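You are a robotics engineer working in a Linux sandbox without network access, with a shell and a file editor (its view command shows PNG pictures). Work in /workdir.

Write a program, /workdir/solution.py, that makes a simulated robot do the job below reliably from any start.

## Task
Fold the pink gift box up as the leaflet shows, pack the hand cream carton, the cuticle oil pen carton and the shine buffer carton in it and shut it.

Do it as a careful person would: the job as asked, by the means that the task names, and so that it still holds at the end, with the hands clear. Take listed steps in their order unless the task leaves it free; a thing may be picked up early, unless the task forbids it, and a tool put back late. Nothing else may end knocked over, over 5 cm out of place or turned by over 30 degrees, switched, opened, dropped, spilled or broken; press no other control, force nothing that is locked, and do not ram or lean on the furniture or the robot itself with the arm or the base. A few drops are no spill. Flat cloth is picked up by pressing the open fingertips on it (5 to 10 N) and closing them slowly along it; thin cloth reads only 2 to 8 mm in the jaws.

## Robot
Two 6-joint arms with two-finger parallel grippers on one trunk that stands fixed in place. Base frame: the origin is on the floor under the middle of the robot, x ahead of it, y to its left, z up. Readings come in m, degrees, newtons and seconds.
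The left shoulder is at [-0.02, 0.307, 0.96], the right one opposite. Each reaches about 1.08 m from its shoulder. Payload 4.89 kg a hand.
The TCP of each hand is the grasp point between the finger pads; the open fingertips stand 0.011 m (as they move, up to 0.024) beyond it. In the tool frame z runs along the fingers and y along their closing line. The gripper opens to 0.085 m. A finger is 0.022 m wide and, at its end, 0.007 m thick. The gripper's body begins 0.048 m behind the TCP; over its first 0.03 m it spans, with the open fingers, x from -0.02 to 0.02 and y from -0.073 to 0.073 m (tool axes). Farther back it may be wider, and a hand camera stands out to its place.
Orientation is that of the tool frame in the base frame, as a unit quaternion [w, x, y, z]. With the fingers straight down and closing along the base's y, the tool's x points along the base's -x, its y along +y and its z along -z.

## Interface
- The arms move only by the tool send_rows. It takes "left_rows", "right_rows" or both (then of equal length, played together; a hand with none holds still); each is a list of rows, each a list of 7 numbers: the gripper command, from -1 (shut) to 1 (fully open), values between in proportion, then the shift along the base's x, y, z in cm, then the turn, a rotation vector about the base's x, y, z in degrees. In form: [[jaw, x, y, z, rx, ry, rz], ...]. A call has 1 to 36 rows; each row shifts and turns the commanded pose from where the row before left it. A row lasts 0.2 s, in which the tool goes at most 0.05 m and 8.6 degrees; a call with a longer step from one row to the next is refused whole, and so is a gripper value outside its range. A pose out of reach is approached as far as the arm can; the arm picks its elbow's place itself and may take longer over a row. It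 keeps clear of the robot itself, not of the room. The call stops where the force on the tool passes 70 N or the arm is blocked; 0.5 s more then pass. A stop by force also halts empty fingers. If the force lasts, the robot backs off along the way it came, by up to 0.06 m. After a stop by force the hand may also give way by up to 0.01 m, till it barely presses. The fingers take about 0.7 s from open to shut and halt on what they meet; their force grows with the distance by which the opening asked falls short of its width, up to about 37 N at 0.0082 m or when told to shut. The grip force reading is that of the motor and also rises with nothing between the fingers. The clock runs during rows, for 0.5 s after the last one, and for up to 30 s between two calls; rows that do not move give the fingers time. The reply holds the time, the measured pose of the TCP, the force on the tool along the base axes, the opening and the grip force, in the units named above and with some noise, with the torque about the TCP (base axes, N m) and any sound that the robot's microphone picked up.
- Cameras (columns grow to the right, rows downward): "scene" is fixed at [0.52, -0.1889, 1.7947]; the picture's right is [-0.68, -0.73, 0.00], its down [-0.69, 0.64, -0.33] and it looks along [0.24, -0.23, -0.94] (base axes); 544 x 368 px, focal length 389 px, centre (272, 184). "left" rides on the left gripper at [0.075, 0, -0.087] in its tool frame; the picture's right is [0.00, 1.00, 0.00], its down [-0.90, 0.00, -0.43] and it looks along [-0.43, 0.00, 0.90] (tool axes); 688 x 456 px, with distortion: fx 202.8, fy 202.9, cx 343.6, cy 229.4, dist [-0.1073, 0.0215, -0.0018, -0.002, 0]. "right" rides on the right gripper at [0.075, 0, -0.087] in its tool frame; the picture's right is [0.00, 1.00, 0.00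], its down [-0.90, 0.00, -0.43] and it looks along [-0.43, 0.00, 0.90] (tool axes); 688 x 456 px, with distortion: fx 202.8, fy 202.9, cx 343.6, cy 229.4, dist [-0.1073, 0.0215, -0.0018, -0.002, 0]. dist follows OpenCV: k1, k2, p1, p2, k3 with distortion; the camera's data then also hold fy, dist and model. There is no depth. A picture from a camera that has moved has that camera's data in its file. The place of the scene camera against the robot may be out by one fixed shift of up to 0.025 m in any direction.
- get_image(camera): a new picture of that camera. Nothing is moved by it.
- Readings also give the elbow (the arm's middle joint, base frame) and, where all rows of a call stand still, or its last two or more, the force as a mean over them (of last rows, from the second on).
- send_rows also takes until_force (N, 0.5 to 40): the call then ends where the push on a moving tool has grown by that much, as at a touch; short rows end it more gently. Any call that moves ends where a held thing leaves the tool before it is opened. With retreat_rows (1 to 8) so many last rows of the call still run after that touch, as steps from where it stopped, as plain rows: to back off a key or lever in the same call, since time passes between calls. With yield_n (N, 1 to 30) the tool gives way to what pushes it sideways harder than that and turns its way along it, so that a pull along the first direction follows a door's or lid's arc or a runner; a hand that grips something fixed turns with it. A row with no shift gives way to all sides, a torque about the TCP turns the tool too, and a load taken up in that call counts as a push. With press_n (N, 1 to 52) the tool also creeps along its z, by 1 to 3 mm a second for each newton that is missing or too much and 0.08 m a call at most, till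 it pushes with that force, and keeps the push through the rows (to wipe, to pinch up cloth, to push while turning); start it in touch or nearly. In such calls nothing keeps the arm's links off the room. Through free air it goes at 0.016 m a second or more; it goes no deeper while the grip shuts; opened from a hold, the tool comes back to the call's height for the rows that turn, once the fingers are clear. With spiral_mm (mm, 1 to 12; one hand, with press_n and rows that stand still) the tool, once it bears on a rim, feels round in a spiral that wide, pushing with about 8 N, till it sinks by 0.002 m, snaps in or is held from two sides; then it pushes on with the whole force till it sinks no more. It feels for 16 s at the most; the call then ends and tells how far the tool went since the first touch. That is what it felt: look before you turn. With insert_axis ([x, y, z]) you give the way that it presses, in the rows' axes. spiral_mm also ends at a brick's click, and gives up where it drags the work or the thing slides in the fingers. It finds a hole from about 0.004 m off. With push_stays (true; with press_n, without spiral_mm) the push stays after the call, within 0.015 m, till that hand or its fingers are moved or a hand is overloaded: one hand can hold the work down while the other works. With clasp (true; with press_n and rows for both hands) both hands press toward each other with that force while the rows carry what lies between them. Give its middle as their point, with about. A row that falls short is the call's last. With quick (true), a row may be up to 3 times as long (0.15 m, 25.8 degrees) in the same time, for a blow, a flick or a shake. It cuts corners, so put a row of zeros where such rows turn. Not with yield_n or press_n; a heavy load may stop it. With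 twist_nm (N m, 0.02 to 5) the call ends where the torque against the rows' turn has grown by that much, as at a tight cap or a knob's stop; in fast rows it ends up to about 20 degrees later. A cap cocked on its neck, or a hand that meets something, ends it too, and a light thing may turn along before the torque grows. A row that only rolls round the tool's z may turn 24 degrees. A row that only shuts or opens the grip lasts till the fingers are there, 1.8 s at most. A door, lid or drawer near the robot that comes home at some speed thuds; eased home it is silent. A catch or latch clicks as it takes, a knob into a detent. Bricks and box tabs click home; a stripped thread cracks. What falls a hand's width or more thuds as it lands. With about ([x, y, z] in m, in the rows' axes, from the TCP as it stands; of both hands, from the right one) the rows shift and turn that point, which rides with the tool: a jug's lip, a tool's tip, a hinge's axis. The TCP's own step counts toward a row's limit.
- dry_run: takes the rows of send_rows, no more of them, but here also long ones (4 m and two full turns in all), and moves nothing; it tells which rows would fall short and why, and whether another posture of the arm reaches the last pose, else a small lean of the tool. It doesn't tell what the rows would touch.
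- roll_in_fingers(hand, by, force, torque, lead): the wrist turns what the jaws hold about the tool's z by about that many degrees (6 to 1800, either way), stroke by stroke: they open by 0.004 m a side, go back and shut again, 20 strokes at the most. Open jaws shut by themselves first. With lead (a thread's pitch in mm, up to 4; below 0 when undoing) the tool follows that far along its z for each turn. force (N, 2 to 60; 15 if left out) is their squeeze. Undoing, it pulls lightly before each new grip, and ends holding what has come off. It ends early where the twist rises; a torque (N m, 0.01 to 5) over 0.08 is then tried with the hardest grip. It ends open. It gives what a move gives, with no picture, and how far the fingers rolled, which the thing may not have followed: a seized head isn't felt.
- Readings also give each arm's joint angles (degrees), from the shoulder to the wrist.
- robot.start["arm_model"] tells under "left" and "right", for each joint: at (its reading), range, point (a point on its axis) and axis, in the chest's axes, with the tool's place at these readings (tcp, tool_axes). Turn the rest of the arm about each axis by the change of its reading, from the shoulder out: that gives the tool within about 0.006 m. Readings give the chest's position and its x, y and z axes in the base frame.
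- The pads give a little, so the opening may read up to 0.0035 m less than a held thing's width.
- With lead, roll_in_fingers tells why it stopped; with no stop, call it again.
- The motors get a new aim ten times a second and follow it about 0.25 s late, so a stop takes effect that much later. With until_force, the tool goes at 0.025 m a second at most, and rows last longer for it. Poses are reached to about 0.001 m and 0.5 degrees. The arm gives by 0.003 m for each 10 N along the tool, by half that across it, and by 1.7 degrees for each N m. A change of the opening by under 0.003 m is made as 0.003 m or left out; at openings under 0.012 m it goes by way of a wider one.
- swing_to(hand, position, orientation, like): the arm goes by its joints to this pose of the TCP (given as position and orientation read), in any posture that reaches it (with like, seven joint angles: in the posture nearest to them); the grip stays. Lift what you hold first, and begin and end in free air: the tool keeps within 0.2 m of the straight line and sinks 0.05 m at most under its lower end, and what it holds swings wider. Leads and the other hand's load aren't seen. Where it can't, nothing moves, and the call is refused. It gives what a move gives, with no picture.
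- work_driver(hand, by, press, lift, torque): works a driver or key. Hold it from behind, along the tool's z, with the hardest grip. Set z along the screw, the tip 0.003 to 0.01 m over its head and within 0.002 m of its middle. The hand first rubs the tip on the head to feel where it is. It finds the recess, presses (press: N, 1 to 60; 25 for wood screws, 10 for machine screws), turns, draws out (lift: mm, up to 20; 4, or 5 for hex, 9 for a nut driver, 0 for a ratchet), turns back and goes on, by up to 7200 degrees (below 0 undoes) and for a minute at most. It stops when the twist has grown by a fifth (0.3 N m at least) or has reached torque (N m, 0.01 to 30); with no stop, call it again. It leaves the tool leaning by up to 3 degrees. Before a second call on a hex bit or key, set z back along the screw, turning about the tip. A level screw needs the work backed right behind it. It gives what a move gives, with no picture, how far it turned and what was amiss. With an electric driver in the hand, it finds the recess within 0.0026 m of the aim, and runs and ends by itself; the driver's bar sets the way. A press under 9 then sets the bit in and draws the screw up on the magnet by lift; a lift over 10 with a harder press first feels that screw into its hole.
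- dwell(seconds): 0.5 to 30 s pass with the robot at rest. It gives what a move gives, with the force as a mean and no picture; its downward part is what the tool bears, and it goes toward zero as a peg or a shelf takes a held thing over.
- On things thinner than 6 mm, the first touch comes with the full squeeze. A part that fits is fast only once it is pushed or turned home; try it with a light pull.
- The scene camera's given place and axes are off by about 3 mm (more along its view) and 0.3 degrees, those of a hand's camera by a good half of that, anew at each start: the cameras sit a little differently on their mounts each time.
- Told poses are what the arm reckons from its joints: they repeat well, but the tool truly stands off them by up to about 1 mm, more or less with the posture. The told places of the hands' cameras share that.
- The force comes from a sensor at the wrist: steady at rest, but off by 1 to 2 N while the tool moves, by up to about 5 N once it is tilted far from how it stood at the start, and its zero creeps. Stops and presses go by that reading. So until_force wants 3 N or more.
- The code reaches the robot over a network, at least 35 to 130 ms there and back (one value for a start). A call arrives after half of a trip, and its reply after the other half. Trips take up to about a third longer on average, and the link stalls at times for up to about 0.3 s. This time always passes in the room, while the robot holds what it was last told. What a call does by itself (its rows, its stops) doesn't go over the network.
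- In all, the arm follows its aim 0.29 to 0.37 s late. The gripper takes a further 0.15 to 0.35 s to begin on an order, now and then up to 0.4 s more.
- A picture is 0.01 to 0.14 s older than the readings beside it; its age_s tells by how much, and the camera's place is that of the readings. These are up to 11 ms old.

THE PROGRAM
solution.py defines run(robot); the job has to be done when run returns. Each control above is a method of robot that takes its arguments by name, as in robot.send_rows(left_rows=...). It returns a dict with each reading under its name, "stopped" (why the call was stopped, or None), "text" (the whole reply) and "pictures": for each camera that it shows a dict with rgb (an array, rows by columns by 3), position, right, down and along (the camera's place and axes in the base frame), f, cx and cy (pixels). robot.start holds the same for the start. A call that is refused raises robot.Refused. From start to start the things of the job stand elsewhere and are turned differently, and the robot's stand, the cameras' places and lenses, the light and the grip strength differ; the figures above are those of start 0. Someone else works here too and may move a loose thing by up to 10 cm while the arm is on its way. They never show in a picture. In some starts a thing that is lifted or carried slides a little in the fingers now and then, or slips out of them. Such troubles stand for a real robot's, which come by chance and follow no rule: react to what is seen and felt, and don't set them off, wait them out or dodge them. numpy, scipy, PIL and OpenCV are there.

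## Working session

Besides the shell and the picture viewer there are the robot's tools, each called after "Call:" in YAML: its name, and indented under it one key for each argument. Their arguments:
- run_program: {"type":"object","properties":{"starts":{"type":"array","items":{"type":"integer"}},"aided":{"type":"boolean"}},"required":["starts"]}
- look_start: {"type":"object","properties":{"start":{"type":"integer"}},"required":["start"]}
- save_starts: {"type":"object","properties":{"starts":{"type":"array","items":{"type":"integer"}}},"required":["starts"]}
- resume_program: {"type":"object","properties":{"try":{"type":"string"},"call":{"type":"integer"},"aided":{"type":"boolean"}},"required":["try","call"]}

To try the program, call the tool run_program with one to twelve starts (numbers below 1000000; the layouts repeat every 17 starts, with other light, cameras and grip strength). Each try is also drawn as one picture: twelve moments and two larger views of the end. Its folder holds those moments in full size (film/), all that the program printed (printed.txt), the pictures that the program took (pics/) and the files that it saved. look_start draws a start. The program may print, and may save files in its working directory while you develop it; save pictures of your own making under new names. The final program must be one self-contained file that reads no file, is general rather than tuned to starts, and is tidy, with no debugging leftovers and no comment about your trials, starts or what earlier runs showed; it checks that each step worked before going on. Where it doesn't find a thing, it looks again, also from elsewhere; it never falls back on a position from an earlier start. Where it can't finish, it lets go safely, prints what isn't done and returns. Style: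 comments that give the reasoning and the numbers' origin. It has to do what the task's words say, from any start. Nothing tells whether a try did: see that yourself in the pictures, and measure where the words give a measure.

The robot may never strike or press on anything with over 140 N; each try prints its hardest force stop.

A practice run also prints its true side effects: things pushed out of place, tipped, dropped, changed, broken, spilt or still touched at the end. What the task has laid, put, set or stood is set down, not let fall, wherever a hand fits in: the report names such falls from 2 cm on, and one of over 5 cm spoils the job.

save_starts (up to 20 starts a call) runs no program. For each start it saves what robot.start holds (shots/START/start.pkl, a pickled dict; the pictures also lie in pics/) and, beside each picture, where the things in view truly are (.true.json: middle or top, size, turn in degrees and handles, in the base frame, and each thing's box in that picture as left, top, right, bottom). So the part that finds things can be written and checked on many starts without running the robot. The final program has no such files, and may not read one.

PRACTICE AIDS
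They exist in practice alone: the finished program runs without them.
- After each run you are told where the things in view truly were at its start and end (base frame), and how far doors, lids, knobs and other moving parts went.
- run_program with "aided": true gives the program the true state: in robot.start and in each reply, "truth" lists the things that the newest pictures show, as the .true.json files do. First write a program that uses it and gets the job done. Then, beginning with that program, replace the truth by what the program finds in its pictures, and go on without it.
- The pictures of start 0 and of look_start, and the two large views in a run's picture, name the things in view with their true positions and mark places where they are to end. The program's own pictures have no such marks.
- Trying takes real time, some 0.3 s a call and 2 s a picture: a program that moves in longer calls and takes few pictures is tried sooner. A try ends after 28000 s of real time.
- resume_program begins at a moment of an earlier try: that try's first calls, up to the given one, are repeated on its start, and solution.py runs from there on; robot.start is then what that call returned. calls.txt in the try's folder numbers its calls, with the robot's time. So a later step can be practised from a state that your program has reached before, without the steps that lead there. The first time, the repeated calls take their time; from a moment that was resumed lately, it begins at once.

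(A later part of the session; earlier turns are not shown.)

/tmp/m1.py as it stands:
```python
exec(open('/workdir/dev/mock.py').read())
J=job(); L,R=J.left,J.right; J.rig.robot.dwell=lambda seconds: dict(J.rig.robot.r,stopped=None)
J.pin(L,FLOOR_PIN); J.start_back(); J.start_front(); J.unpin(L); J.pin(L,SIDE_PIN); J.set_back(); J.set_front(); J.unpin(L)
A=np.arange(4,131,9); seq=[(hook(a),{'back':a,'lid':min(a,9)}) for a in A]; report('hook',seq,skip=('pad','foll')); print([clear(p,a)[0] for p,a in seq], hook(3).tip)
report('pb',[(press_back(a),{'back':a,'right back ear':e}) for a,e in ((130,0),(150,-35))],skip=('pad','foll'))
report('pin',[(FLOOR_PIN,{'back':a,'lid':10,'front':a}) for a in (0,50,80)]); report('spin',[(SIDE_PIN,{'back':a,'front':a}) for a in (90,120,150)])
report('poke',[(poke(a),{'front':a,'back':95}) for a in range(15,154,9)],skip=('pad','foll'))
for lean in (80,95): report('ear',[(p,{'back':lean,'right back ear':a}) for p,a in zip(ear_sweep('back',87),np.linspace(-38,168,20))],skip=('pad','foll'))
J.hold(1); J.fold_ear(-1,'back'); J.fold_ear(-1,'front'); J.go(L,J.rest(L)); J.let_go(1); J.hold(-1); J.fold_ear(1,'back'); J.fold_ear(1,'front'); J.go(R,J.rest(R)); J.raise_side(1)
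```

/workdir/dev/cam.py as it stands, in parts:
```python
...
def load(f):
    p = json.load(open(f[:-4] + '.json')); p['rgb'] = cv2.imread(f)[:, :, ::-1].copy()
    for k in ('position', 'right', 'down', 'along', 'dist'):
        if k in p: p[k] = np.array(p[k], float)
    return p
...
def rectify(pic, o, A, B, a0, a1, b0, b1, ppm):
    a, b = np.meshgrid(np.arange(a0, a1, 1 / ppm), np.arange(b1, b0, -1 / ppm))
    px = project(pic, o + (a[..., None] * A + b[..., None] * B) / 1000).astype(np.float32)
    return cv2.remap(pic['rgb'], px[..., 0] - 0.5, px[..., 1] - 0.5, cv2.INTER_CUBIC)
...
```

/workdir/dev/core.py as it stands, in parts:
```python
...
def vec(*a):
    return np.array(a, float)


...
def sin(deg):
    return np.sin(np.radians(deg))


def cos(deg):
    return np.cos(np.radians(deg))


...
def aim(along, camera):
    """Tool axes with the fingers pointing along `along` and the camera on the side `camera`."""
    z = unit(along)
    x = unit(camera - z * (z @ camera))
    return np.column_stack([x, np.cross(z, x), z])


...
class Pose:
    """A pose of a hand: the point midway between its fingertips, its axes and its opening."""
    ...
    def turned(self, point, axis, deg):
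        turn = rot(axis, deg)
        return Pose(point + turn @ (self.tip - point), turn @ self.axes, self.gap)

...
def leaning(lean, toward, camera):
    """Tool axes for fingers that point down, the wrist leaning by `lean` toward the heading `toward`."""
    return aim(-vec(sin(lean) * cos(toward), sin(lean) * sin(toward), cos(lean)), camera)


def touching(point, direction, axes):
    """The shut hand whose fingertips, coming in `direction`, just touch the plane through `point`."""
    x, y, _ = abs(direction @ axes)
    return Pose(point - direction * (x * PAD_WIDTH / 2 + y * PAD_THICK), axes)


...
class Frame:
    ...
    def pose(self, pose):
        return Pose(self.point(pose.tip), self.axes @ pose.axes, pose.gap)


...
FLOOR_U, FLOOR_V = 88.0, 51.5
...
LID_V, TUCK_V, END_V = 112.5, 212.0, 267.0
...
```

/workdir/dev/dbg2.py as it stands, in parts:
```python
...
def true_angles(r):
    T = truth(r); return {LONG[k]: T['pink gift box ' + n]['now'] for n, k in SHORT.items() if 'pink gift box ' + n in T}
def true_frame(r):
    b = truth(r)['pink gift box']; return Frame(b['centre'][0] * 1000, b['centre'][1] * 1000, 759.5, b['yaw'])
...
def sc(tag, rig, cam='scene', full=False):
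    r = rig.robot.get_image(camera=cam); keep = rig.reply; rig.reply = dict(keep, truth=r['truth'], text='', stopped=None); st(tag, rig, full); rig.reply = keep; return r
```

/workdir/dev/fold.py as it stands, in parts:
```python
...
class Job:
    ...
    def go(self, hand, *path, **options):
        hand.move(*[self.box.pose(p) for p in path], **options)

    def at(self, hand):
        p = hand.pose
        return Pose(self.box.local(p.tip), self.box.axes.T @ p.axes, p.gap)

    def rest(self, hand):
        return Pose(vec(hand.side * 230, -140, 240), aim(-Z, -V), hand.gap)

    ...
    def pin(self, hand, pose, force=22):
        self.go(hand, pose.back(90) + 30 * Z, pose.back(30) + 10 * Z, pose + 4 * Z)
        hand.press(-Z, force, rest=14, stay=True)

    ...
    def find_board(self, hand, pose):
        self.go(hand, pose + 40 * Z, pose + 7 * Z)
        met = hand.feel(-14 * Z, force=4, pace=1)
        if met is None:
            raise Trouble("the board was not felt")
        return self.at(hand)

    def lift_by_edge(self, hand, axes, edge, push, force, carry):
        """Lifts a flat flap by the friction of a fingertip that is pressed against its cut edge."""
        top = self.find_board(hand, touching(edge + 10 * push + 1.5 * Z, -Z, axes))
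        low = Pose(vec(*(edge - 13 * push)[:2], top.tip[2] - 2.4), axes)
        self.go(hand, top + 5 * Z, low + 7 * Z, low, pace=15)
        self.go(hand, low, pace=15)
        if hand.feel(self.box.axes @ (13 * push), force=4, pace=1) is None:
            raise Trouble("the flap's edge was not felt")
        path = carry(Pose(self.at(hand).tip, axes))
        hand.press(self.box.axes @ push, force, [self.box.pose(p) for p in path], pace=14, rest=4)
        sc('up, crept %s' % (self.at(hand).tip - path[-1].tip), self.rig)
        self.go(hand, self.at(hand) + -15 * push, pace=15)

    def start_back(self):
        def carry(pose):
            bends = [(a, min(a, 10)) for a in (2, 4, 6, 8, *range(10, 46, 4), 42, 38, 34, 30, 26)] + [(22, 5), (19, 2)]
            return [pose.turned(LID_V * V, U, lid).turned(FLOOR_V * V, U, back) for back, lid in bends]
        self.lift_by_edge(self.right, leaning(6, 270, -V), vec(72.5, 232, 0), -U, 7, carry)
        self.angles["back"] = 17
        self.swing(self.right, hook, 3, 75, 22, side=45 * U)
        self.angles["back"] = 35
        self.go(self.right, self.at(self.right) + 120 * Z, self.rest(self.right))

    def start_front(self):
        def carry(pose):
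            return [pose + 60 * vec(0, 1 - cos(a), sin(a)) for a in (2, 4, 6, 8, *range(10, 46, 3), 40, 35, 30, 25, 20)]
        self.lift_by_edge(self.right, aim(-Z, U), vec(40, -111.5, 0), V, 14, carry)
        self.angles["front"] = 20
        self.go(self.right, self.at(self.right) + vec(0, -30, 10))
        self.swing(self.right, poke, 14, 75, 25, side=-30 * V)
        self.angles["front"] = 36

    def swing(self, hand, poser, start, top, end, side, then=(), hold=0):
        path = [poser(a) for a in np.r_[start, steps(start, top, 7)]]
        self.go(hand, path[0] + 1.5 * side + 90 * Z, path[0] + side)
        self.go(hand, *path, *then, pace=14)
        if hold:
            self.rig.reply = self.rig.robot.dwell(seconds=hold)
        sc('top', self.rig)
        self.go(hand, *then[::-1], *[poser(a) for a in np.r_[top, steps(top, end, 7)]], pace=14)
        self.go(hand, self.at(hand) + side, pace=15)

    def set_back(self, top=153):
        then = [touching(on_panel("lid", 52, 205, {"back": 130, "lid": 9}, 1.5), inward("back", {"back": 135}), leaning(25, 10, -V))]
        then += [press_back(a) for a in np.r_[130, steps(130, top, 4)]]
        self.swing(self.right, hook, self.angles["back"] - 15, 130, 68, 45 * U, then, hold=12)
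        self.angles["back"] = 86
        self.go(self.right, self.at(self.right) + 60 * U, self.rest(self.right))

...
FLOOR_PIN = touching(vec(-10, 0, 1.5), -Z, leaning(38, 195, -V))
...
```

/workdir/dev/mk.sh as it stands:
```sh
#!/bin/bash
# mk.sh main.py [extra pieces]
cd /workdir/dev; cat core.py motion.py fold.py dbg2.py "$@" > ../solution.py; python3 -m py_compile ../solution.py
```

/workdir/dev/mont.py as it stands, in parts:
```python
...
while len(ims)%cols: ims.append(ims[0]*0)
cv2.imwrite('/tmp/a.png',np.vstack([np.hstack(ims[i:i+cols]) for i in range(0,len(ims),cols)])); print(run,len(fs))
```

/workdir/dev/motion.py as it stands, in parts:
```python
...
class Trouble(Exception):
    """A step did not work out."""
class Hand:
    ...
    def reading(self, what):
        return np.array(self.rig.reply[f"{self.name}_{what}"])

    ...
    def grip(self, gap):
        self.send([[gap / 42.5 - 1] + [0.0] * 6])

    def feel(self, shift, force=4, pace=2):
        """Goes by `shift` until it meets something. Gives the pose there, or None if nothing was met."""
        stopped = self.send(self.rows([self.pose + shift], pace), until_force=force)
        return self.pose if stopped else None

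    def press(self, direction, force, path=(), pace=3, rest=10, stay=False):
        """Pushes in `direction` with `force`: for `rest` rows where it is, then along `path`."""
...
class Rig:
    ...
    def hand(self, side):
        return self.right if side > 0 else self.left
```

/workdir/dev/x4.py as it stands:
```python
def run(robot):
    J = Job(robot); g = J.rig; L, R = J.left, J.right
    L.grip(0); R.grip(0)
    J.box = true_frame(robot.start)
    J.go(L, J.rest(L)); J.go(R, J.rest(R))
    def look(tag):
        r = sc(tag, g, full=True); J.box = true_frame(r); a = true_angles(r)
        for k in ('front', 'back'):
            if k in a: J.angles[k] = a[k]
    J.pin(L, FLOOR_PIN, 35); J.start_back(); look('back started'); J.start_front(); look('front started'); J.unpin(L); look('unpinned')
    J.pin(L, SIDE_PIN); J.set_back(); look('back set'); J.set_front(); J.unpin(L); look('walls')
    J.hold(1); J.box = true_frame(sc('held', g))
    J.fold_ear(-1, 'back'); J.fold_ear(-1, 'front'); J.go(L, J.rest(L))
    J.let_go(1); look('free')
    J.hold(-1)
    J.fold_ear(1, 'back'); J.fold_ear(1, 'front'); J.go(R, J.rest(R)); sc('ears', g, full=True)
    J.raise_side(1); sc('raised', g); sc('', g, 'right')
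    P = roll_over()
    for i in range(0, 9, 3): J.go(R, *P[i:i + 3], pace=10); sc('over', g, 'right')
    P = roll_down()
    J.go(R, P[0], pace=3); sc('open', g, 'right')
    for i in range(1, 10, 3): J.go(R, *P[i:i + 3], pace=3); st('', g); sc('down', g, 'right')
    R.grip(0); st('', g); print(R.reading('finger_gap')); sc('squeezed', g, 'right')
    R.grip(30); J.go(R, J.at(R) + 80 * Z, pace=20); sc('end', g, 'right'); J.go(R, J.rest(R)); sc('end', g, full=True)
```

Call:
resume_program:
  try: "022_start10"
  call: 6
  aided: true

```text
start 10: the program ran to its end; ended at 140 s after 84 calls; force stops 0; side effects: gift is still touched; picture: runs/023_start10/film.png
truly, at the start (base frame, m): pink gift box middle [0.734, -0.215, 0.759], turned -91.0 degrees; hand cream carton middle [0.786, 0.14, 0.767], turned 76.0 degrees; pink gift box inside top [0.738, -0.215, 0.761], turned -91.0 degrees; cuticle oil pen carton middle [0.742, -0.612, 0.766], turned 35.0 degrees; shine buffer carton middle [0.876, -0.611, 0.766], turned -82.0 degrees; pink gift box left front ear middle [0.655, -0.107, 0.759], turned to -0.0 degrees (shut 90.0, open 0.0); pink gift box left inner wall middle [0.737, -0.029, 0.759], turned to -0.0 degrees (shut 90.0, open 0.0); pink gift box left wall top middle [0.737, -0.062, 0.759], turned to -0.0 degrees (shut 90.0, open 0.0); pink gift box left outer wall middle [0.736, -0.096, 0.759], turned to 0.0 degrees (shut 90.0, open 0.0); pink gift box front wall middle [0.653, -0.214, 0.759], turned to 0.0 degrees (shut 90.0, open 0.0); pink gift box left back ear middle [0.816, -0.109, 0.759], turned to 0.0 degrees (shut 90.0, open 0.0); pink gift box right inner wall middle [0.732, -0.401, 0.759], turned to -0.0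 degrees (shut 90.0, open 0.0); pink gift box right front ear middle [0.652, -0.322, 0.759], turned to -0.0 degrees (shut 90.0, open 0.0); pink gift box right wall top middle [0.732, -0.368, 0.759], turned to -0.0 degrees (shut 90.0, open 0.0); pink gift box right outer wall middle [0.733, -0.334, 0.759], turned to 0.0 degrees (shut 90.0, open 0.0); pink gift box back wall middle [0.817, -0.216, 0.759], turned to -0.0 degrees (shut 90.0, open 0.0)
truly, at the end (base frame, m): pink gift box middle [0.737, -0.215, 0.759], turned -90.0 degrees; hand cream carton middle [0.787, 0.139, 0.767], turned 76.0 degrees; pink gift box inside top [0.741, -0.215, 0.761], turned -90.0 degrees; cuticle oil pen carton middle [0.742, -0.613, 0.766], turned 35.0 degrees; shine buffer carton middle [0.876, -0.611, 0.766], turned -82.0 degrees; pink gift box front wall middle [0.655, -0.215, 0.759], turned to 0.0 degrees (shut 90.0, open 0.0); pink gift box back wall middle [0.819, -0.216, 0.759], turned to 0.0 degrees (shut 90.0, open 0.0); pink gift box left outer wall middle [0.737, -0.096, 0.759], turned to 0.1 degrees (shut 90.0, open 0.0); pink gift box right front ear middle [0.656, -0.323, 0.759], turned to 0.0 degrees (shut 90.0, open 0.0); pink gift box left front ear middle [0.656, -0.108, 0.759], turned to 0.0 degrees (shut 90.0, open 0.0); pink gift box left back ear middle [0.817, -0.108, 0.759], turned to 0.0 degrees (shut 90.0, open 0.0); gift board middle [0.844, -0.248, 0.754], turned -90.0 degrees; pink gift box left wall top middle [0.737, -0.063, 0.759], turned to -0.0 degrees (shut 90.0, open 0.0); pink gift box right outer wall middle [0.736, -0.334, 0.759], turned to 0.1 degrees (shut 90.0, open 0.0); pink gift box right back ear middle [0.817, -0.323, 0.759], turned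 to 0.0 degrees (shut 90.0, open 0.0); pink gift box left inner wall middle [0.737, -0.03, 0.759], turned to -0.0 degrees (shut 90.0, open 0.0)
truly, parts that move: pink gift box left front ear turns from 90 (shut) to 0 (open) degrees: -0 at the start, -0 to -0 on the way, 0 at the end; pink gift box left inner wall turns from 90 (shut) to 0 (open) degrees: -0 at the start, -0 to -0 on the way, -0 at the end; pink gift box left wall top turns from 90 (shut) to 0 (open) degrees: -0 at the start, -0 to -0 on the way, -0 at the end; pink gift box left outer wall turns from 90 (shut) to 0 (open) degrees: 0 at the start, 0 to 0.1 on the way, 0.1 at the end; pink gift box front wall turns from 90 (shut) to 0 (open) degrees: 0 at the start, 0 to 6.7 on the way, 0 at the end; pink gift box left back ear turns from 90 (shut) to 0 (open) degrees: 0 at the start, 0 to 0 on the way, 0 at the end; pink gift box right inner wall turns from 90 (shut) to 0 (open) degrees: -0 at the start, -0 to -0 on the way, -0 at the end; pink gift box right front ear turns from 90 (shut) to 0 (open) degrees: -0 at the start, -0 to -0 on the way, 0 at the end
start L-7,2,35 R-0,-0,-0 735,-215,759/-91 t0 
top 1.64 f 0.9
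back 7 2.0 z0 0.15 f -0.3 edge [ 77.7 231.8   0. ] crept [-2.1  0.5 -0.5] [ 4.5  2.7 -1. ] {'front': 0.0, 'back': 6.4, 'lid': 4.8, 'right wing': 0.0, 'right front ear': None}
back 7 2.4 z0 -0.87 f 0.2 edge [ 76.9 231.5  -1.2] crept [-1.3  0.7 -0.6] [ 6.4  0.4 -1.8] {'front': 0.0, 'back': 6.7, 'lid': 4.6, 'right wing': 0.1, 'right front ear': None}
back 7 2.8 z0 -1.07 f -0.1 edge [ 76.2 232.1  -1. ] crept [-1.3  0.2 -0.7] [ 6.4  2.6 -1.5] {'front': 0.0, 'back': 6.4, 'lid': 4.8, 'right wing': 0.1, 'right front ear': None}
back 7 3.2 z0 -1.05 f 2.5 edge [ 81.8 231.9  -1. ] crept [-8.7 -0.5 -1.1] [ 0.6  0.6 -0.5] {'front': 0.0, 'back': 0.0, 'lid': -0.1, 'right wing': 0.1, 'right front ear': None}
top 2.36 f 1.2
back0 7 2.4 z0 -0.23 f -0.1 edge [ 75.2 231.6  -0.5] crept [-0.8 -0.  -0.3] [ 6.  -0.5 -2.3] {'front': 0.0, 'back': 7.8, 'lid': 4.1, 'right wing': 0.1, 'right front ear': None}
top 0.81 f 1.3
front 14 2.0 z0 -0.69 f 0.2 edge [  39.5 -116.1    0.2] crept [ 0.1 17.6 -1.1] [-0.3 -0.1 -0.1] {'front': 0.0, 'back': 0.0, 'lid': None, 'right wing': None, 'right front ear': 0.0}
front 14 2.4 z0 -1.49 f 0.4 edge [  40.  -116.2   -0.1] crept [-0.1 15.2 -1.2] [ 0.1  0.1 -0.7] {'front': 0.0, 'back': 0.0, 'lid': None, 'right wing': None, 'right front ear': 0.0}
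front 14 2.8 z0 -1.99 f 0.7 edge [  39.3 -116.6   -2.4] crept [ 0.4  1.4 -1.2] [ -0.1 -14.4  -0.7] {'front': 6.6, 'back': 0.0, 'lid': None, 'right wing': None, 'right front ear': 0.0}
front 14 3.2 z0 -2.79 f 0.0 edge [  39.7 -116.3   -3. ] crept [-0.1  1.  -1.4] [  0.  -12.4  -1.6] {'front': 6.7, 'back': 0.0, 'lid': None, 'right wing': None, 'right front ear': 0.0}
top 0.71 f 1.7
front 9 2.4 z0 -1.69 f -0.6 edge [  30.  -115.2    0.1] crept [ 0.2  9.6 -1.7] [ 0.2 -0.1 -0.4] {'front': 0.0, 'back': 0.0, 'lid': None, 'right wing': None, 'right front ear': 0.0}
```

```bash
cd /workdir && cat > dev/x5.py <<'E'

def run(robot):
    J = Job(robot); g = J.rig; L, R = J.left, J.right
    L.gap = R.gap = 0
    J.box = true_frame(sc('start', g))
    def trial(name, axes, edge, push, force, depth, path, top=None, waits=0):
        if top is None:
            top = J.find_board(R, touching(edge + 10 * push + 1.5 * Z, -Z, axes)); f0 = R.reading('force')[2]
            J.go(R, top + 5 * Z)
            print('top %.2f f %.1f' % (top.tip[2], f0))
        low = Pose(vec(*(edge - 11 * push)[:2], top.tip[2] - depth), axes)
        J.go(R, low + 7 * Z, low, pace=15); J.go(R, low); z0 = J.at(R).tip[2]; f1 = R.reading('force')[2]
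        R.feel(J.box.axes @ (12 * push), force=3, pace=0.4); e = J.at(R).tip
        P = path(Pose(e, axes))
        R.press(J.box.axes @ push, force, [J.box.pose(p) for p in P], pace=30, rest=4, stay=True)
        def A(r):
            a = true_angles(r); return [a.get(k) for k in (('back', 'lid') if name[0] == 'b' else ('front',))]
        out = [A(robot.get_image(camera='right'))]; c = J.at(R).tip - P[-1].tip; f = J.box.axes.T @ R.reading('force')
        for i in range(waits): out.append(A(robot.dwell(seconds=2)))
        print(name, force, depth, 'z0 %.2f f %.1f' % (z0, f1), 'edge', e, 'crept', c, f, out)
        J.go(R, J.at(R) + -20 * push + 3 * Z, pace=10); J.go(R, low + 25 * Z)
        return top
    back = lambda pose: [pose.turned(LID_V * V, U, a).turned(FLOOR_V * V, U, a) for a in (2, 4, 6)]
    front = lambda pose: [pose + 60 * vec(0, 1 - cos(a), sin(a)) for a in (2, 4, 6, 8)]
    top = None
    for f in (4, 7, 10): top = trial('back', leaning(6, 270, -V), vec(72.5, 232, 0), -U, f, 2.4, back, top, 4)
    top = None
    for f in (4, 7): top = trial('back0', leaning(0, 270, -V), vec(72.5, 232, 0), -U, f, 2.6, back, top, 4)
    J.go(R, J.at(R) + 60 * Z, J.rest(R)); top = None
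    for f, d in ((6, 2.6), (8, 2.6), (10, 2.6), (8, 2.0)): top = trial('front', aim(-Z, U), vec(40, -111.5, 0), V, f, d, front, top, 3)
    top = None
    for f, d in ((6, 2.4), (8, 2.4), (10, 2.4)): top = trial('front6', leaning(6, 0, U), vec(40, -111.5, 0), V, f, d, front, top, 3)
    top = None
    for f, d in ((8, 2.6), (8, 2.0)): top = trial('frontx', aim(-Z, -V), vec(40, -111.5, 0) - 4 * V, V, f, d, front, top, 3)
E
dev/mk.sh x5.py
```

```text
(no output)
```

Call:
resume_program:
  try: "022_start10"
  call: 6
  aided: true

```text
start 10: the program ran to its end; ended at 337 s after 162 calls; force stops 0; side effects: gift is still touched; picture: runs/024_start10/film.png
truly, at the start (base frame, m): pink gift box middle [0.734, -0.215, 0.759], turned -91.0 degrees; hand cream carton middle [0.786, 0.14, 0.767], turned 76.0 degrees; pink gift box inside top [0.738, -0.215, 0.761], turned -91.0 degrees; cuticle oil pen carton middle [0.742, -0.612, 0.766], turned 35.0 degrees; shine buffer carton middle [0.876, -0.611, 0.766], turned -82.0 degrees; pink gift box left front ear middle [0.655, -0.107, 0.759], turned to -0.0 degrees (shut 90.0, open 0.0); pink gift box left inner wall middle [0.737, -0.029, 0.759], turned to -0.0 degrees (shut 90.0, open 0.0); pink gift box left wall top middle [0.737, -0.062, 0.759], turned to -0.0 degrees (shut 90.0, open 0.0); pink gift box left outer wall middle [0.736, -0.096, 0.759], turned to 0.0 degrees (shut 90.0, open 0.0); pink gift box front wall middle [0.653, -0.214, 0.759], turned to 0.0 degrees (shut 90.0, open 0.0); pink gift box left back ear middle [0.816, -0.109, 0.759], turned to 0.0 degrees (shut 90.0, open 0.0); pink gift box right inner wall middle [0.732, -0.401, 0.759], turned to -0.0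 degrees (shut 90.0, open 0.0); pink gift box right front ear middle [0.652, -0.322, 0.759], turned to -0.0 degrees (shut 90.0, open 0.0); pink gift box right wall top middle [0.732, -0.368, 0.759], turned to -0.0 degrees (shut 90.0, open 0.0); pink gift box right outer wall middle [0.733, -0.334, 0.759], turned to 0.0 degrees (shut 90.0, open 0.0); pink gift box back wall middle [0.817, -0.216, 0.759], turned to -0.0 degrees (shut 90.0, open 0.0)
truly, at the end (base frame, m): pink gift box middle [0.738, -0.215, 0.759], turned -88.0 degrees; hand cream carton middle [0.787, 0.139, 0.767], turned 76.0 degrees; pink gift box inside top [0.742, -0.215, 0.761], turned -88.0 degrees; cuticle oil pen carton middle [0.743, -0.613, 0.766], turned 35.0 degrees; shine buffer carton middle [0.877, -0.611, 0.766], turned -82.0 degrees; pink gift box front wall middle [0.656, -0.217, 0.76], turned to 0.4 degrees (shut 90.0, open 0.0); pink gift box back wall middle [0.82, -0.213, 0.759], turned to 0.0 degrees (shut 90.0, open 0.0); pink gift box left outer wall middle [0.735, -0.096, 0.759], turned to 0.1 degrees (shut 90.0, open 0.0); pink gift box right front ear middle [0.66, -0.325, 0.76], turned to 0.0 degrees (shut 90.0, open 0.0); pink gift box left front ear middle [0.655, -0.11, 0.76], turned to 0.0 degrees (shut 90.0, open 0.0); pink gift box left back ear middle [0.816, -0.105, 0.759], turned to 0.0 degrees (shut 90.0, open 0.0); gift board middle [0.844, -0.248, 0.754], turned -90.0 degrees; pink gift box left wall top middle [0.734, -0.062, 0.759], turned to -0.0 degrees (shut 90.0, open 0.0); pink gift box right outer wall middle [0.741, -0.334, 0.759], turned to 0.0 degrees (shut 90.0, open 0.0); pink gift box right back ear middle [0.821, -0.32, 0.759], turned to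 0.0 degrees (shut 90.0, open 0.0); pink gift box left inner wall middle [0.733, -0.029, 0.76], turned to -0.0 degrees (shut 90.0, open 0.0)
truly, parts that move: pink gift box left front ear turns from 90 (shut) to 0 (open) degrees: -0 at the start, -0 to -0 on the way, 0 at the end; pink gift box left inner wall turns from 90 (shut) to 0 (open) degrees: -0 at the start, -0 to -0 on the way, -0 at the end; pink gift box left wall top turns from 90 (shut) to 0 (open) degrees: -0 at the start, -0 to -0 on the way, -0 at the end; pink gift box left outer wall turns from 90 (shut) to 0 (open) degrees: 0 at the start, 0 to 0.1 on the way, 0.1 at the end; pink gift box front wall turns from 90 (shut) to 0 (open) degrees: 0 at the start, 0 to 7.8 on the way, 0.4 at the end; pink gift box left back ear turns from 90 (shut) to 0 (open) degrees: 0 at the start, 0 to 0 on the way, 0 at the end; pink gift box right inner wall turns from 90 (shut) to 0 (open) degrees: -0 at the start, -0 to -0 on the way, -0 at the end; pink gift box right front ear turns from 90 (shut) to 0 (open) degrees: -0 at the start, -0 to -0 on the way, 0 at the end
start L-7,2,35 R-0,-0,-0 735,-215,759/-91 t0 
top 1.54 f 1.2
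back 4 2.4 z0 -1.06 f 0.1 edge [ 77.5 232.2  -1.2] crept [ 0.   0.5 -0.7] [ 3.9  0.6 -1.6] [[6.5, 4.6], [6.6, 4.6], [6.6, 4.6], [6.6, 4.6], [6.6, 4.6]]
back 7 2.4 z0 -0.77 f -0.2 edge [ 77.3 231.8  -0.8] crept [-1.6  0.6 -0.8] [ 5.3  1.7 -1.4] [[6.4, 4.8], [6.5, 4.8], [6.5, 4.9], [6.5, 4.9], [6.5, 4.9]]
back 10 2.4 z0 -0.87 f -0.7 edge [ 75.4 231.5  -1.2] crept [-2.8  0.8  0.3] [ 6.7  3.4 -0.9] [[6.6, 4.9], [6.5, 5.0], [6.5, 5.1], [6.6, 5.1], [6.6, 5.1]]
top 0.51 f 1.2
back0 4 2.6 z0 -1.89 f -0.7 edge [ 71.3 231.7  -2.2] crept [ 0.   0.5 -0.6] [ 3.6  2.4 -1.6] [[6.5, 5.0], [6.5, 5.0], [6.5, 5.0], [6.5, 5.0], [6.5, 5.0]]
back0 7 2.6 z0 -1.79 f 0.2 edge [ 71.6 232.2  -2.3] crept [-2.1  1.3 -0.4] [ 6.6  2.9 -1.3] [[6.6, 4.8], [6.6, 4.8], [6.7, 4.9], [6.7, 4.9], [6.7, 4.9]]
top 0.51 f 1.4
front 6 2.6 z0 -2.69 f 0.1 edge [  39.4 -115.5   -2.4] crept [-0.2  0.4 -1.5] [ 0.  -6.4 -2. ] [[6.6], [6.6], [6.6], [6.6]]
front 8 2.6 z0 -1.79 f 0.4 edge [  40.3 -115.6   -2.4] crept [-0.2  1.1 -0.5] [ 0.1 -7.4 -1.8] [[7.3], [7.4], [7.4], [7.4]]
front 10 2.6 z0 -1.99 f -0.3 edge [  39.9 -115.5   -1.7] crept [ 0.3  1.3 -1.6] [ 0.8 -9.4 -1.3] [[6.5], [6.7], [6.7], [6.7]]
front 8 2.0 z0 -1.39 f 0.2 edge [  39.5 -113.8   -0.1] crept [ 0.  10.3 -1.2] [-0.1 -0.7 -0.4] [[0.0], [0.0], [0.0], [0.0]]
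top 1.73 f 2.6
front6 6 2.4 z0 -0.58 f 0.2 edge [  39.8 -114.5   -1.5] crept [-0.2  0.8 -0.2] [ 0.2 -5.4 -1.5] [[7.8], [7.8], [7.8], [7.8]]
front6 8 2.4 z0 -0.67 f -0.4 edge [  40.4 -114.6   -1. ] crept [-0.3  1.2 -0.8] [ 0.4 -6.8 -1.8] [[7.3], [7.3], [7.3], [7.3]]
front6 10 2.4 z0 -1.46 f 0.1 edge [  40.  -114.1   -1.8] crept [-0.   0.8 -0.7] [ 1.  -9.3 -1. ] [[6.9], [7.5], [7.5], [7.5]]
top 0.81 f 2.1
frontx 8 2.6 z0 -1.49 f 0.2 edge [  39.8 -119.6   -1.7] crept [ 0.1  0.2 -1.3] [-0.4 -5.9 -1.9] [[6.8], [6.6], [6.6], [6.6]]
frontx 8 2.0 z0 -1.29 f 0.3 edge [  40.  -119.2   -1.6] crept [-0.3  0.3 -0.9] [-0.1 -6.  -1.9] [[7.0], [7.3], [7.3], [7.2]]
```

```bash
cd /workdir
python3 - <<'E'
s=open('dev/fold.py').read()
a=s.index("    def lift_by_edge"); b=s.index("    def swing")
s=s[:a]+'''    def lift_by_edge(self, hand, axes, edge, push, force, carry):
        """Lifts a flat flap by the friction of a fingertip that is pressed against its cut edge."""
        top = self.find_board(hand, touching(edge + 12 * push + 1.5 * Z, -Z, axes))
        low = Pose(vec(*(edge - 16 * push)[:2], top.tip[2] - 2.4), axes)
        self.go(hand, top + 5 * Z, low + 7 * Z, low, pace=15)
        self.go(hand, low, pace=15)
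        if hand.feel(self.box.axes @ (12 * push), force=3, pace=0.4) is None:
            raise Trouble("the flap's edge was not felt")
        path = carry(Pose(self.at(hand).tip, axes))
        print('edge', self.at(hand).tip, top.tip)
        for i in range(0, len(path), 3):
            hand.press(self.box.axes @ push, force, [self.box.pose(p + push * (push @ (self.at(hand).tip - p.tip))) for p in path[i:i + 3]], pace=20, rest=0 if i else 4, stay=True)
            sc('up %s' % (self.at(hand).tip - path[i:i + 3][-1].tip), self.rig, 'right')
        self.go(hand, self.at(hand) + -15 * push, pace=15)

    def start_back(self):
        def carry(pose):
            bends = [(a, min(a * 0.75, 6)) for a in (2, 4, 7, *range(10, 46, 4), 42, 38, 34, 30, 26)] + [(22, 3), (19, 1)]
            return [pose.turned(LID_V * V, U, lid).turned(FLOOR_V * V, U, back) for back, lid in bends]
        self.lift_by_edge(self.right, leaning(5, 270, U), vec(72.5, 229, 0), -U, 5, carry)
        self.angles["back"] = 17
        self.swing(self.right, hook, 5, 75, 22, side=45 * U)
        self.angles["back"] = 35
        self.go(self.right, self.at(self.right) + 120 * Z, self.rest(self.right))

    def start_front(self):
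        def carry(pose):
            return [pose + 60 * vec(0, 1 - cos(a), sin(a)) for a in (2, 4, 6, 8, *range(10, 46, 3), 40, 35, 30, 25, 20)]
        self.lift_by_edge(self.right, aim(-Z, -V), vec(40, -111.5, 0), V, 8, carry)
        self.angles["front"] = 20
        self.go(self.right, self.at(self.right) + vec(0, -30, 10))
        self.swing(self.right, poke, 14, 75, 25, side=-30 * V)
        self.angles["front"] = 36

'''+s[b:]
s=s.replace("""        self.swing(self.right, hook, self.angles["back"] - 15, 130""","""        self.go(self.right, self.rest(self.right) + 200 * V)
        self.swing(self.right, hook, self.angles["back"] - 15, 130""")
open('dev/fold.py','w').write(s)
s=open('dev/x4.py').read()
s=s.replace("    L.grip(0); R.grip(0)\n    J.box = true_frame(robot.start)\n    J.go(L, J.rest(L)); J.go(R, J.rest(R))\n","    L.gap = R.gap = 0\n    J.box = true_frame(sc('start', g))\n").replace("J.pin(L, FLOOR_PIN, 35); J.start_back(); look('back started'); J.start_front(); look('front started');","J.start_back(); look('back started'); J.start_front(); look('front started'); assert min(J.angles.values()) > 20;")
open('dev/x4.py','w').write(s)
E
python3 /tmp/m1.py | head -6; dev/mk.sh x4.py
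```

```text
L pin:28 [box, 4.2, pad1, floor]
edge [ 82.5        229.          -0.27247865] [ 60.5        229.           2.12752135]
R swing:78<start_back:63 [low, 5.4, coup-1]
R swing:79<start_back:63 [low, 5.4, coup-1]
edge [  40.  -121.5   -0.9] [ 40.  -99.5   1.5]
L pin:28 [box, 4.1, pad1, left inner]
```

Call:
resume_program:
  try: "022_start10"
  call: 6
  aided: true

```text
start 10: the program crashed; ended at 92 s after 55 calls; force stops 0; side effects: gift is still touched; picture: runs/025_start10/film.png
truly, at the start (base frame, m): pink gift box middle [0.734, -0.215, 0.759], turned -91.0 degrees; hand cream carton middle [0.786, 0.14, 0.767], turned 76.0 degrees; pink gift box inside top [0.738, -0.215, 0.761], turned -91.0 degrees; cuticle oil pen carton middle [0.742, -0.612, 0.766], turned 35.0 degrees; shine buffer carton middle [0.876, -0.611, 0.766], turned -82.0 degrees; pink gift box left front ear middle [0.655, -0.107, 0.759], turned to -0.0 degrees (shut 90.0, open 0.0); pink gift box left inner wall middle [0.737, -0.029, 0.759], turned to -0.0 degrees (shut 90.0, open 0.0); pink gift box left wall top middle [0.737, -0.062, 0.759], turned to -0.0 degrees (shut 90.0, open 0.0); pink gift box left outer wall middle [0.736, -0.096, 0.759], turned to 0.0 degrees (shut 90.0, open 0.0); pink gift box front wall middle [0.653, -0.214, 0.759], turned to 0.0 degrees (shut 90.0, open 0.0); pink gift box left back ear middle [0.816, -0.109, 0.759], turned to 0.0 degrees (shut 90.0, open 0.0); pink gift box right inner wall middle [0.732, -0.401, 0.759], turned to -0.0 degrees (shut 90.0, open 0.0); pink gift box right front ear middle [0.652, -0.322, 0.759], turned to -0.0 degrees (shut 90.0, open 0.0); pink gift box right wall top middle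 [0.732, -0.368, 0.759], turned to -0.0 degrees (shut 90.0, open 0.0); pink gift box right outer wall middle [0.733, -0.334, 0.759], turned to 0.0 degrees (shut 90.0, open 0.0); pink gift box back wall middle [0.817, -0.216, 0.759], turned to -0.0 degrees (shut 90.0, open 0.0)
truly, at the end (base frame, m): pink gift box middle [0.736, -0.216, 0.759], turned -91.0 degrees; hand cream carton middle [0.787, 0.14, 0.767], turned 76.0 degrees; pink gift box inside top [0.74, -0.216, 0.761], turned -91.0 degrees; cuticle oil pen carton middle [0.742, -0.612, 0.766], turned 35.0 degrees; shine buffer carton middle [0.876, -0.611, 0.766], turned -82.0 degrees; pink gift box front wall middle [0.654, -0.214, 0.759], turned to 0.0 degrees (shut 90.0, open 0.0); pink gift box back wall middle [0.818, -0.217, 0.759], turned to 0.0 degrees (shut 90.0, open 0.0); pink gift box left outer wall middle [0.737, -0.097, 0.759], turned to 0.0 degrees (shut 90.0, open 0.0); pink gift box right front ear middle [0.654, -0.322, 0.759], turned to 0.0 degrees (shut 90.0, open 0.0); pink gift box left front ear middle [0.657, -0.107, 0.759], turned to 0.0 degrees (shut 90.0, open 0.0); pink gift box left back ear middle [0.818, -0.109, 0.759], turned to 0.0 degrees (shut 90.0, open 0.0); gift board middle [0.844, -0.248, 0.754], turned -90.0 degrees; pink gift box left wall top middle [0.738, -0.063, 0.759], turned to -0.0 degrees (shut 90.0, open 0.0); pink gift box right outer wall middle [0.734, -0.335, 0.759], turned to 0.0 degrees (shut 90.0, open 0.0); pink gift box right back ear middle [0.815, -0.324, 0.759], turned to 0.0 degrees (shut 90.0, open 0.0); pink gift box left inner wall middle [0.738, -0.03, 0.759], turned to -0.0 degrees (shut 90.0, open 0.0)
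truly, parts that move: pink gift box left front ear turns from 90 (shut) to 0 (open) degrees: -0 at the start, -0 to -0 on the way, 0 at the end; pink gift box left inner wall turns from 90 (shut) to 0 (open) degrees: -0 at the start, -0 to -0 on the way, -0 at the end; pink gift box left wall top turns from 90 (shut) to 0 (open) degrees: -0 at the start, -0 to -0 on the way, -0 at the end; pink gift box left outer wall turns from 90 (shut) to 0 (open) degrees: 0 at the start, 0 to 0 on the way, 0 at the end; pink gift box front wall turns from 90 (shut) to 0 (open) degrees: 0 at the start, 0 to 5.3 on the way, 0 at the end; pink gift box left back ear turns from 90 (shut) to 0 (open) degrees: 0 at the start, 0 to 0 on the way, 0 at the end; pink gift box right inner wall turns from 90 (shut) to 0 (open) degrees: -0 at the start, -0 to -0 on the way, -0 at the end; pink gift box right front ear turns from 90 (shut) to 0 (open) degrees: -0 at the start, -0 to -0 on the way, 0 at the end
start L-7,2,35 R-0,-0,-0 735,-215,759/-91 t0 
edge [ 82.8 229.3  -1.8] [ 61.8 229.8   0.7]
up [-1.4 -0.5 -0.6] L-6,1,34 R0,-0,-1  
up [-5.9  0.4  0.5] L-6,1,34 R0,-0,-2  
up [-9.9 -0.7 -0.4] L-6,1,34 R-0,-1,-2  
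up [-13.9   0.5   0.1] L-6,2,34 R-1,-1,-1  
up [-16.5  -0.3   0.5] L-6,1,34 R-1,-1,-1  
up [-20.1  -0.1  -0.3] L-6,1,34 R-1,-1,-0  
up [-21.2   0.6  -0.1] L-5,1,34 R-1,-0,-1  
top L-5,1,34 R2,-1,-0  
back started L-4,0,34 R0,-0,1 735,-215,759/-91 t0 
edge [  39.7 -123.    -1.9] [ 40.2 -99.1   0.8]
up [ 0.   0.2 -0.7] L-3,-0,34 R-8,-0,-2 735,-216,759/-91 t0 F=5 
up [-0.1  1.7  1.2] L-4,0,34 R-0,0,-1 F=0 
up [ 0.2  6.9 -0.3] L-4,-0,34 R0,-0,-1  
up [ 0.1 10.7 -0. ] L-4,-0,34 R1,-0,-0 736,-216,759/-91 t0 
up [ 0.1 13.1  0. ] L-3,-0,34 R0,1,-1  
up [-0.2 24.7  0.1] L-3,-0,34 R0,-0,0  
up [-0.2 40.4  0.1] L-4,-0,34 R0,-0,0  
top L-3,-0,34 R-1,-1,-2  
front started L-3,-0,34 R-0,-1,-1 736,-216,759/-91 t0 
Traceback (most recent call last):
  File "solution.py", line 483, in run
    J.start_back(); look('back started'); J.start_front(); look('front started'); assert min(J.angles.values()) > 20; J.unpin(L); look('unpinned')
                                                                                         ^^^^^^^^^^^^^^^^^^^^^^^^^^^
AssertionError
```

```bash
cd /workdir
python3 - <<'E'
import json,glob,numpy as np,cv2
for s in range(17):
    out=[]
    for f in glob.glob(f'shots/{s}/pics/*.true.json'):
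        d=json.load(open(f)); d=d if isinstance(d,list) else d.get('things',d)
        for t in d:
            if 'board' in t['name'] or t['name']=='pink gift box': out.append((t['name'][-5:],tuple(t['centre']),t.get('yaw'),tuple(t.get('size',()))))
    print(s,sorted(set(out)))
E
ls shots/0/pics; cat dev/cam.py
```

```text
0 [('t box', (0.798, -0.364, 0.759), -71.0, (0.176, 0.103, 0.003))]
1 [('t box', (0.765, -0.328, 0.759), -106.0, (0.176, 0.103, 0.003))]
2 [('t box', (0.765, -0.3, 0.759), -90.0, (0.176, 0.103, 0.003))]
3 [('board', (0.85, -0.274, 0.754), -92.0, (0.78, 0.42, 0.008)), ('t box', (0.762, -0.229, 0.759), -106.0, (0.176, 0.103, 0.003))]
4 [('t box', (0.786, -0.369, 0.759), -118.0, (0.176, 0.103, 0.003))]
5 [('t box', (0.774, -0.352, 0.759), -105.0, (0.176, 0.103, 0.003))]
6 [('t box', (0.819, -0.269, 0.759), -49.0, (0.176, 0.103, 0.003))]
7 [('t box', (0.794, -0.209, 0.759), -133.0, (0.176, 0.103, 0.003))]
8 [('t box', (0.811, -0.283, 0.759), -128.0, (0.176, 0.103, 0.003))]
9 [('t box', (0.766, -0.31, 0.759), -91.0, (0.176, 0.103, 0.003))]
10 [('t box', (0.734, -0.215, 0.759), -91.0, (0.176, 0.103, 0.003))]
11 [('t box', (0.815, -0.225, 0.759), -91.0, (0.176, 0.103, 0.003))]
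12 [('t box', (0.759, -0.323, 0.759), -112.0, (0.176, 0.103, 0.003))]
13 [('t box', (0.809, -0.314, 0.759), -89.0, (0.176, 0.103, 0.003))]
14 [('t box', (0.824, -0.277, 0.759), -75.0, (0.176, 0.103, 0.003))]
15 [('t box', (0.763, -0.264, 0.759), -91.0, (0.176, 0.103, 0.003))]
16 [('t box', (0.825, -0.271, 0.759), 21.0, (0.176, 0.103, 0.003))]
000_left.json
000_left.png
000_left.true.json
000_right.json
000_right.png
000_right.true.json
000_scene.json
000_scene.png
000_scene.true.json
import json, cv2, numpy as np
def load(f):
    p = json.load(open(f[:-4] + '.json')); p['rgb'] = cv2.imread(f)[:, :, ::-1].copy()
    for k in ('position', 'right', 'down', 'along', 'dist'):
        if k in p: p[k] = np.array(p[k], float)
    return p
def project(pic, P):
    d = np.asarray(P) - pic['position']
    z = d @ pic['along']; x = d @ pic['right'] / z; y = d @ pic['down'] / z
    if 'dist' in pic:
        k1, k2, p1, p2, k3 = pic['dist']; r2 = x * x + y * y; s = 1 + r2 * (k1 + r2 * (k2 + r2 * k3))
        x, y = x * s + 2 * p1 * x * y + p2 * (r2 + 2 * x * x), y * s + p1 * (r2 + 2 * y * y) + 2 * p2 * x * y
    return np.stack([pic['cx'] + pic['f'] * x, pic['cy'] + pic.get('fy', pic['f']) * y], -1)
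def rectify(pic, o, A, B, a0, a1, b0, b1, ppm):
    a, b = np.meshgrid(np.arange(a0, a1, 1 / ppm), np.arange(b1, b0, -1 / ppm))
    px = project(pic, o + (a[..., None] * A + b[..., None] * B) / 1000).astype(np.float32)
    return cv2.remap(pic['rgb'], px[..., 0] - 0.5, px[..., 1] - 0.5, cv2.INTER_CUBIC)
def grid(im, a0, a1, b0, b1, ppm, st=10):
    im = im[:, :, ::-1].copy(); o = im.copy()
    for a in range(int(np.ceil(a0 / st)) * st, int(a1), st):
        x = int(round((a - a0) * ppm)); cv2.line(o, (x, 0), (x, im.shape[0]), (255, 0, 0) if a % 50 else (0, 0, 0), 1)
        if a % (2*st) == 0: cv2.putText(im, str(a), (x + 1, 12), 0, 0.4, (0, 255, 255), 1); cv2.putText(o, str(a), (x + 1, 12), 0, 0.4, (0, 255, 255), 1)
    for b in range(int(np.ceil(b0 / st)) * st, int(b1), st):
        y = int(round((b1 - b) * ppm)); cv2.line(o, (0, y), (im.shape[1], y), (255, 0, 0) if b % 50 else (0, 0, 0), 1)
        if b % (2*st) == 0: cv2.putText(im, str(b), (1, y - 1), 0, 0.4, (0, 255, 255), 1); cv2.putText(o, str(b), (1, y - 1), 0, 0.4, (0, 255, 255), 1)
    return cv2.addWeighted(im, 0.75, o, 0.25, 0)
```

```bash
cd /workdir && python3 - <<'E'
exec(open('dev/cam.py').read())
ims=[]
for s in range(17):
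    p=load(f'shots/{s}/pics/000_scene.png')
    # a = -y (right), b = x (up)
    im=rectify(p,np.array([0,0,0.758]),np.array([0,-1,0.]),np.array([1,0,0.]),-250,900,520,1200,0.34)[:,:,::-1].copy()
    for x in (600,635): y=int((1200-x)*0.34); im[y,::6]=(0,255,255)
    cv2.putText(im,str(s),(4,16),0,0.5,(0,255,255),1); ims.append(im)
while len(ims)%4: ims.append(ims[0]*0)
cv2.imwrite('/tmp/a.png',np.vstack([np.hstack(ims[i:i+4]) for i in range(0,len(ims),4)]))
E
```

```text
(no output)
```

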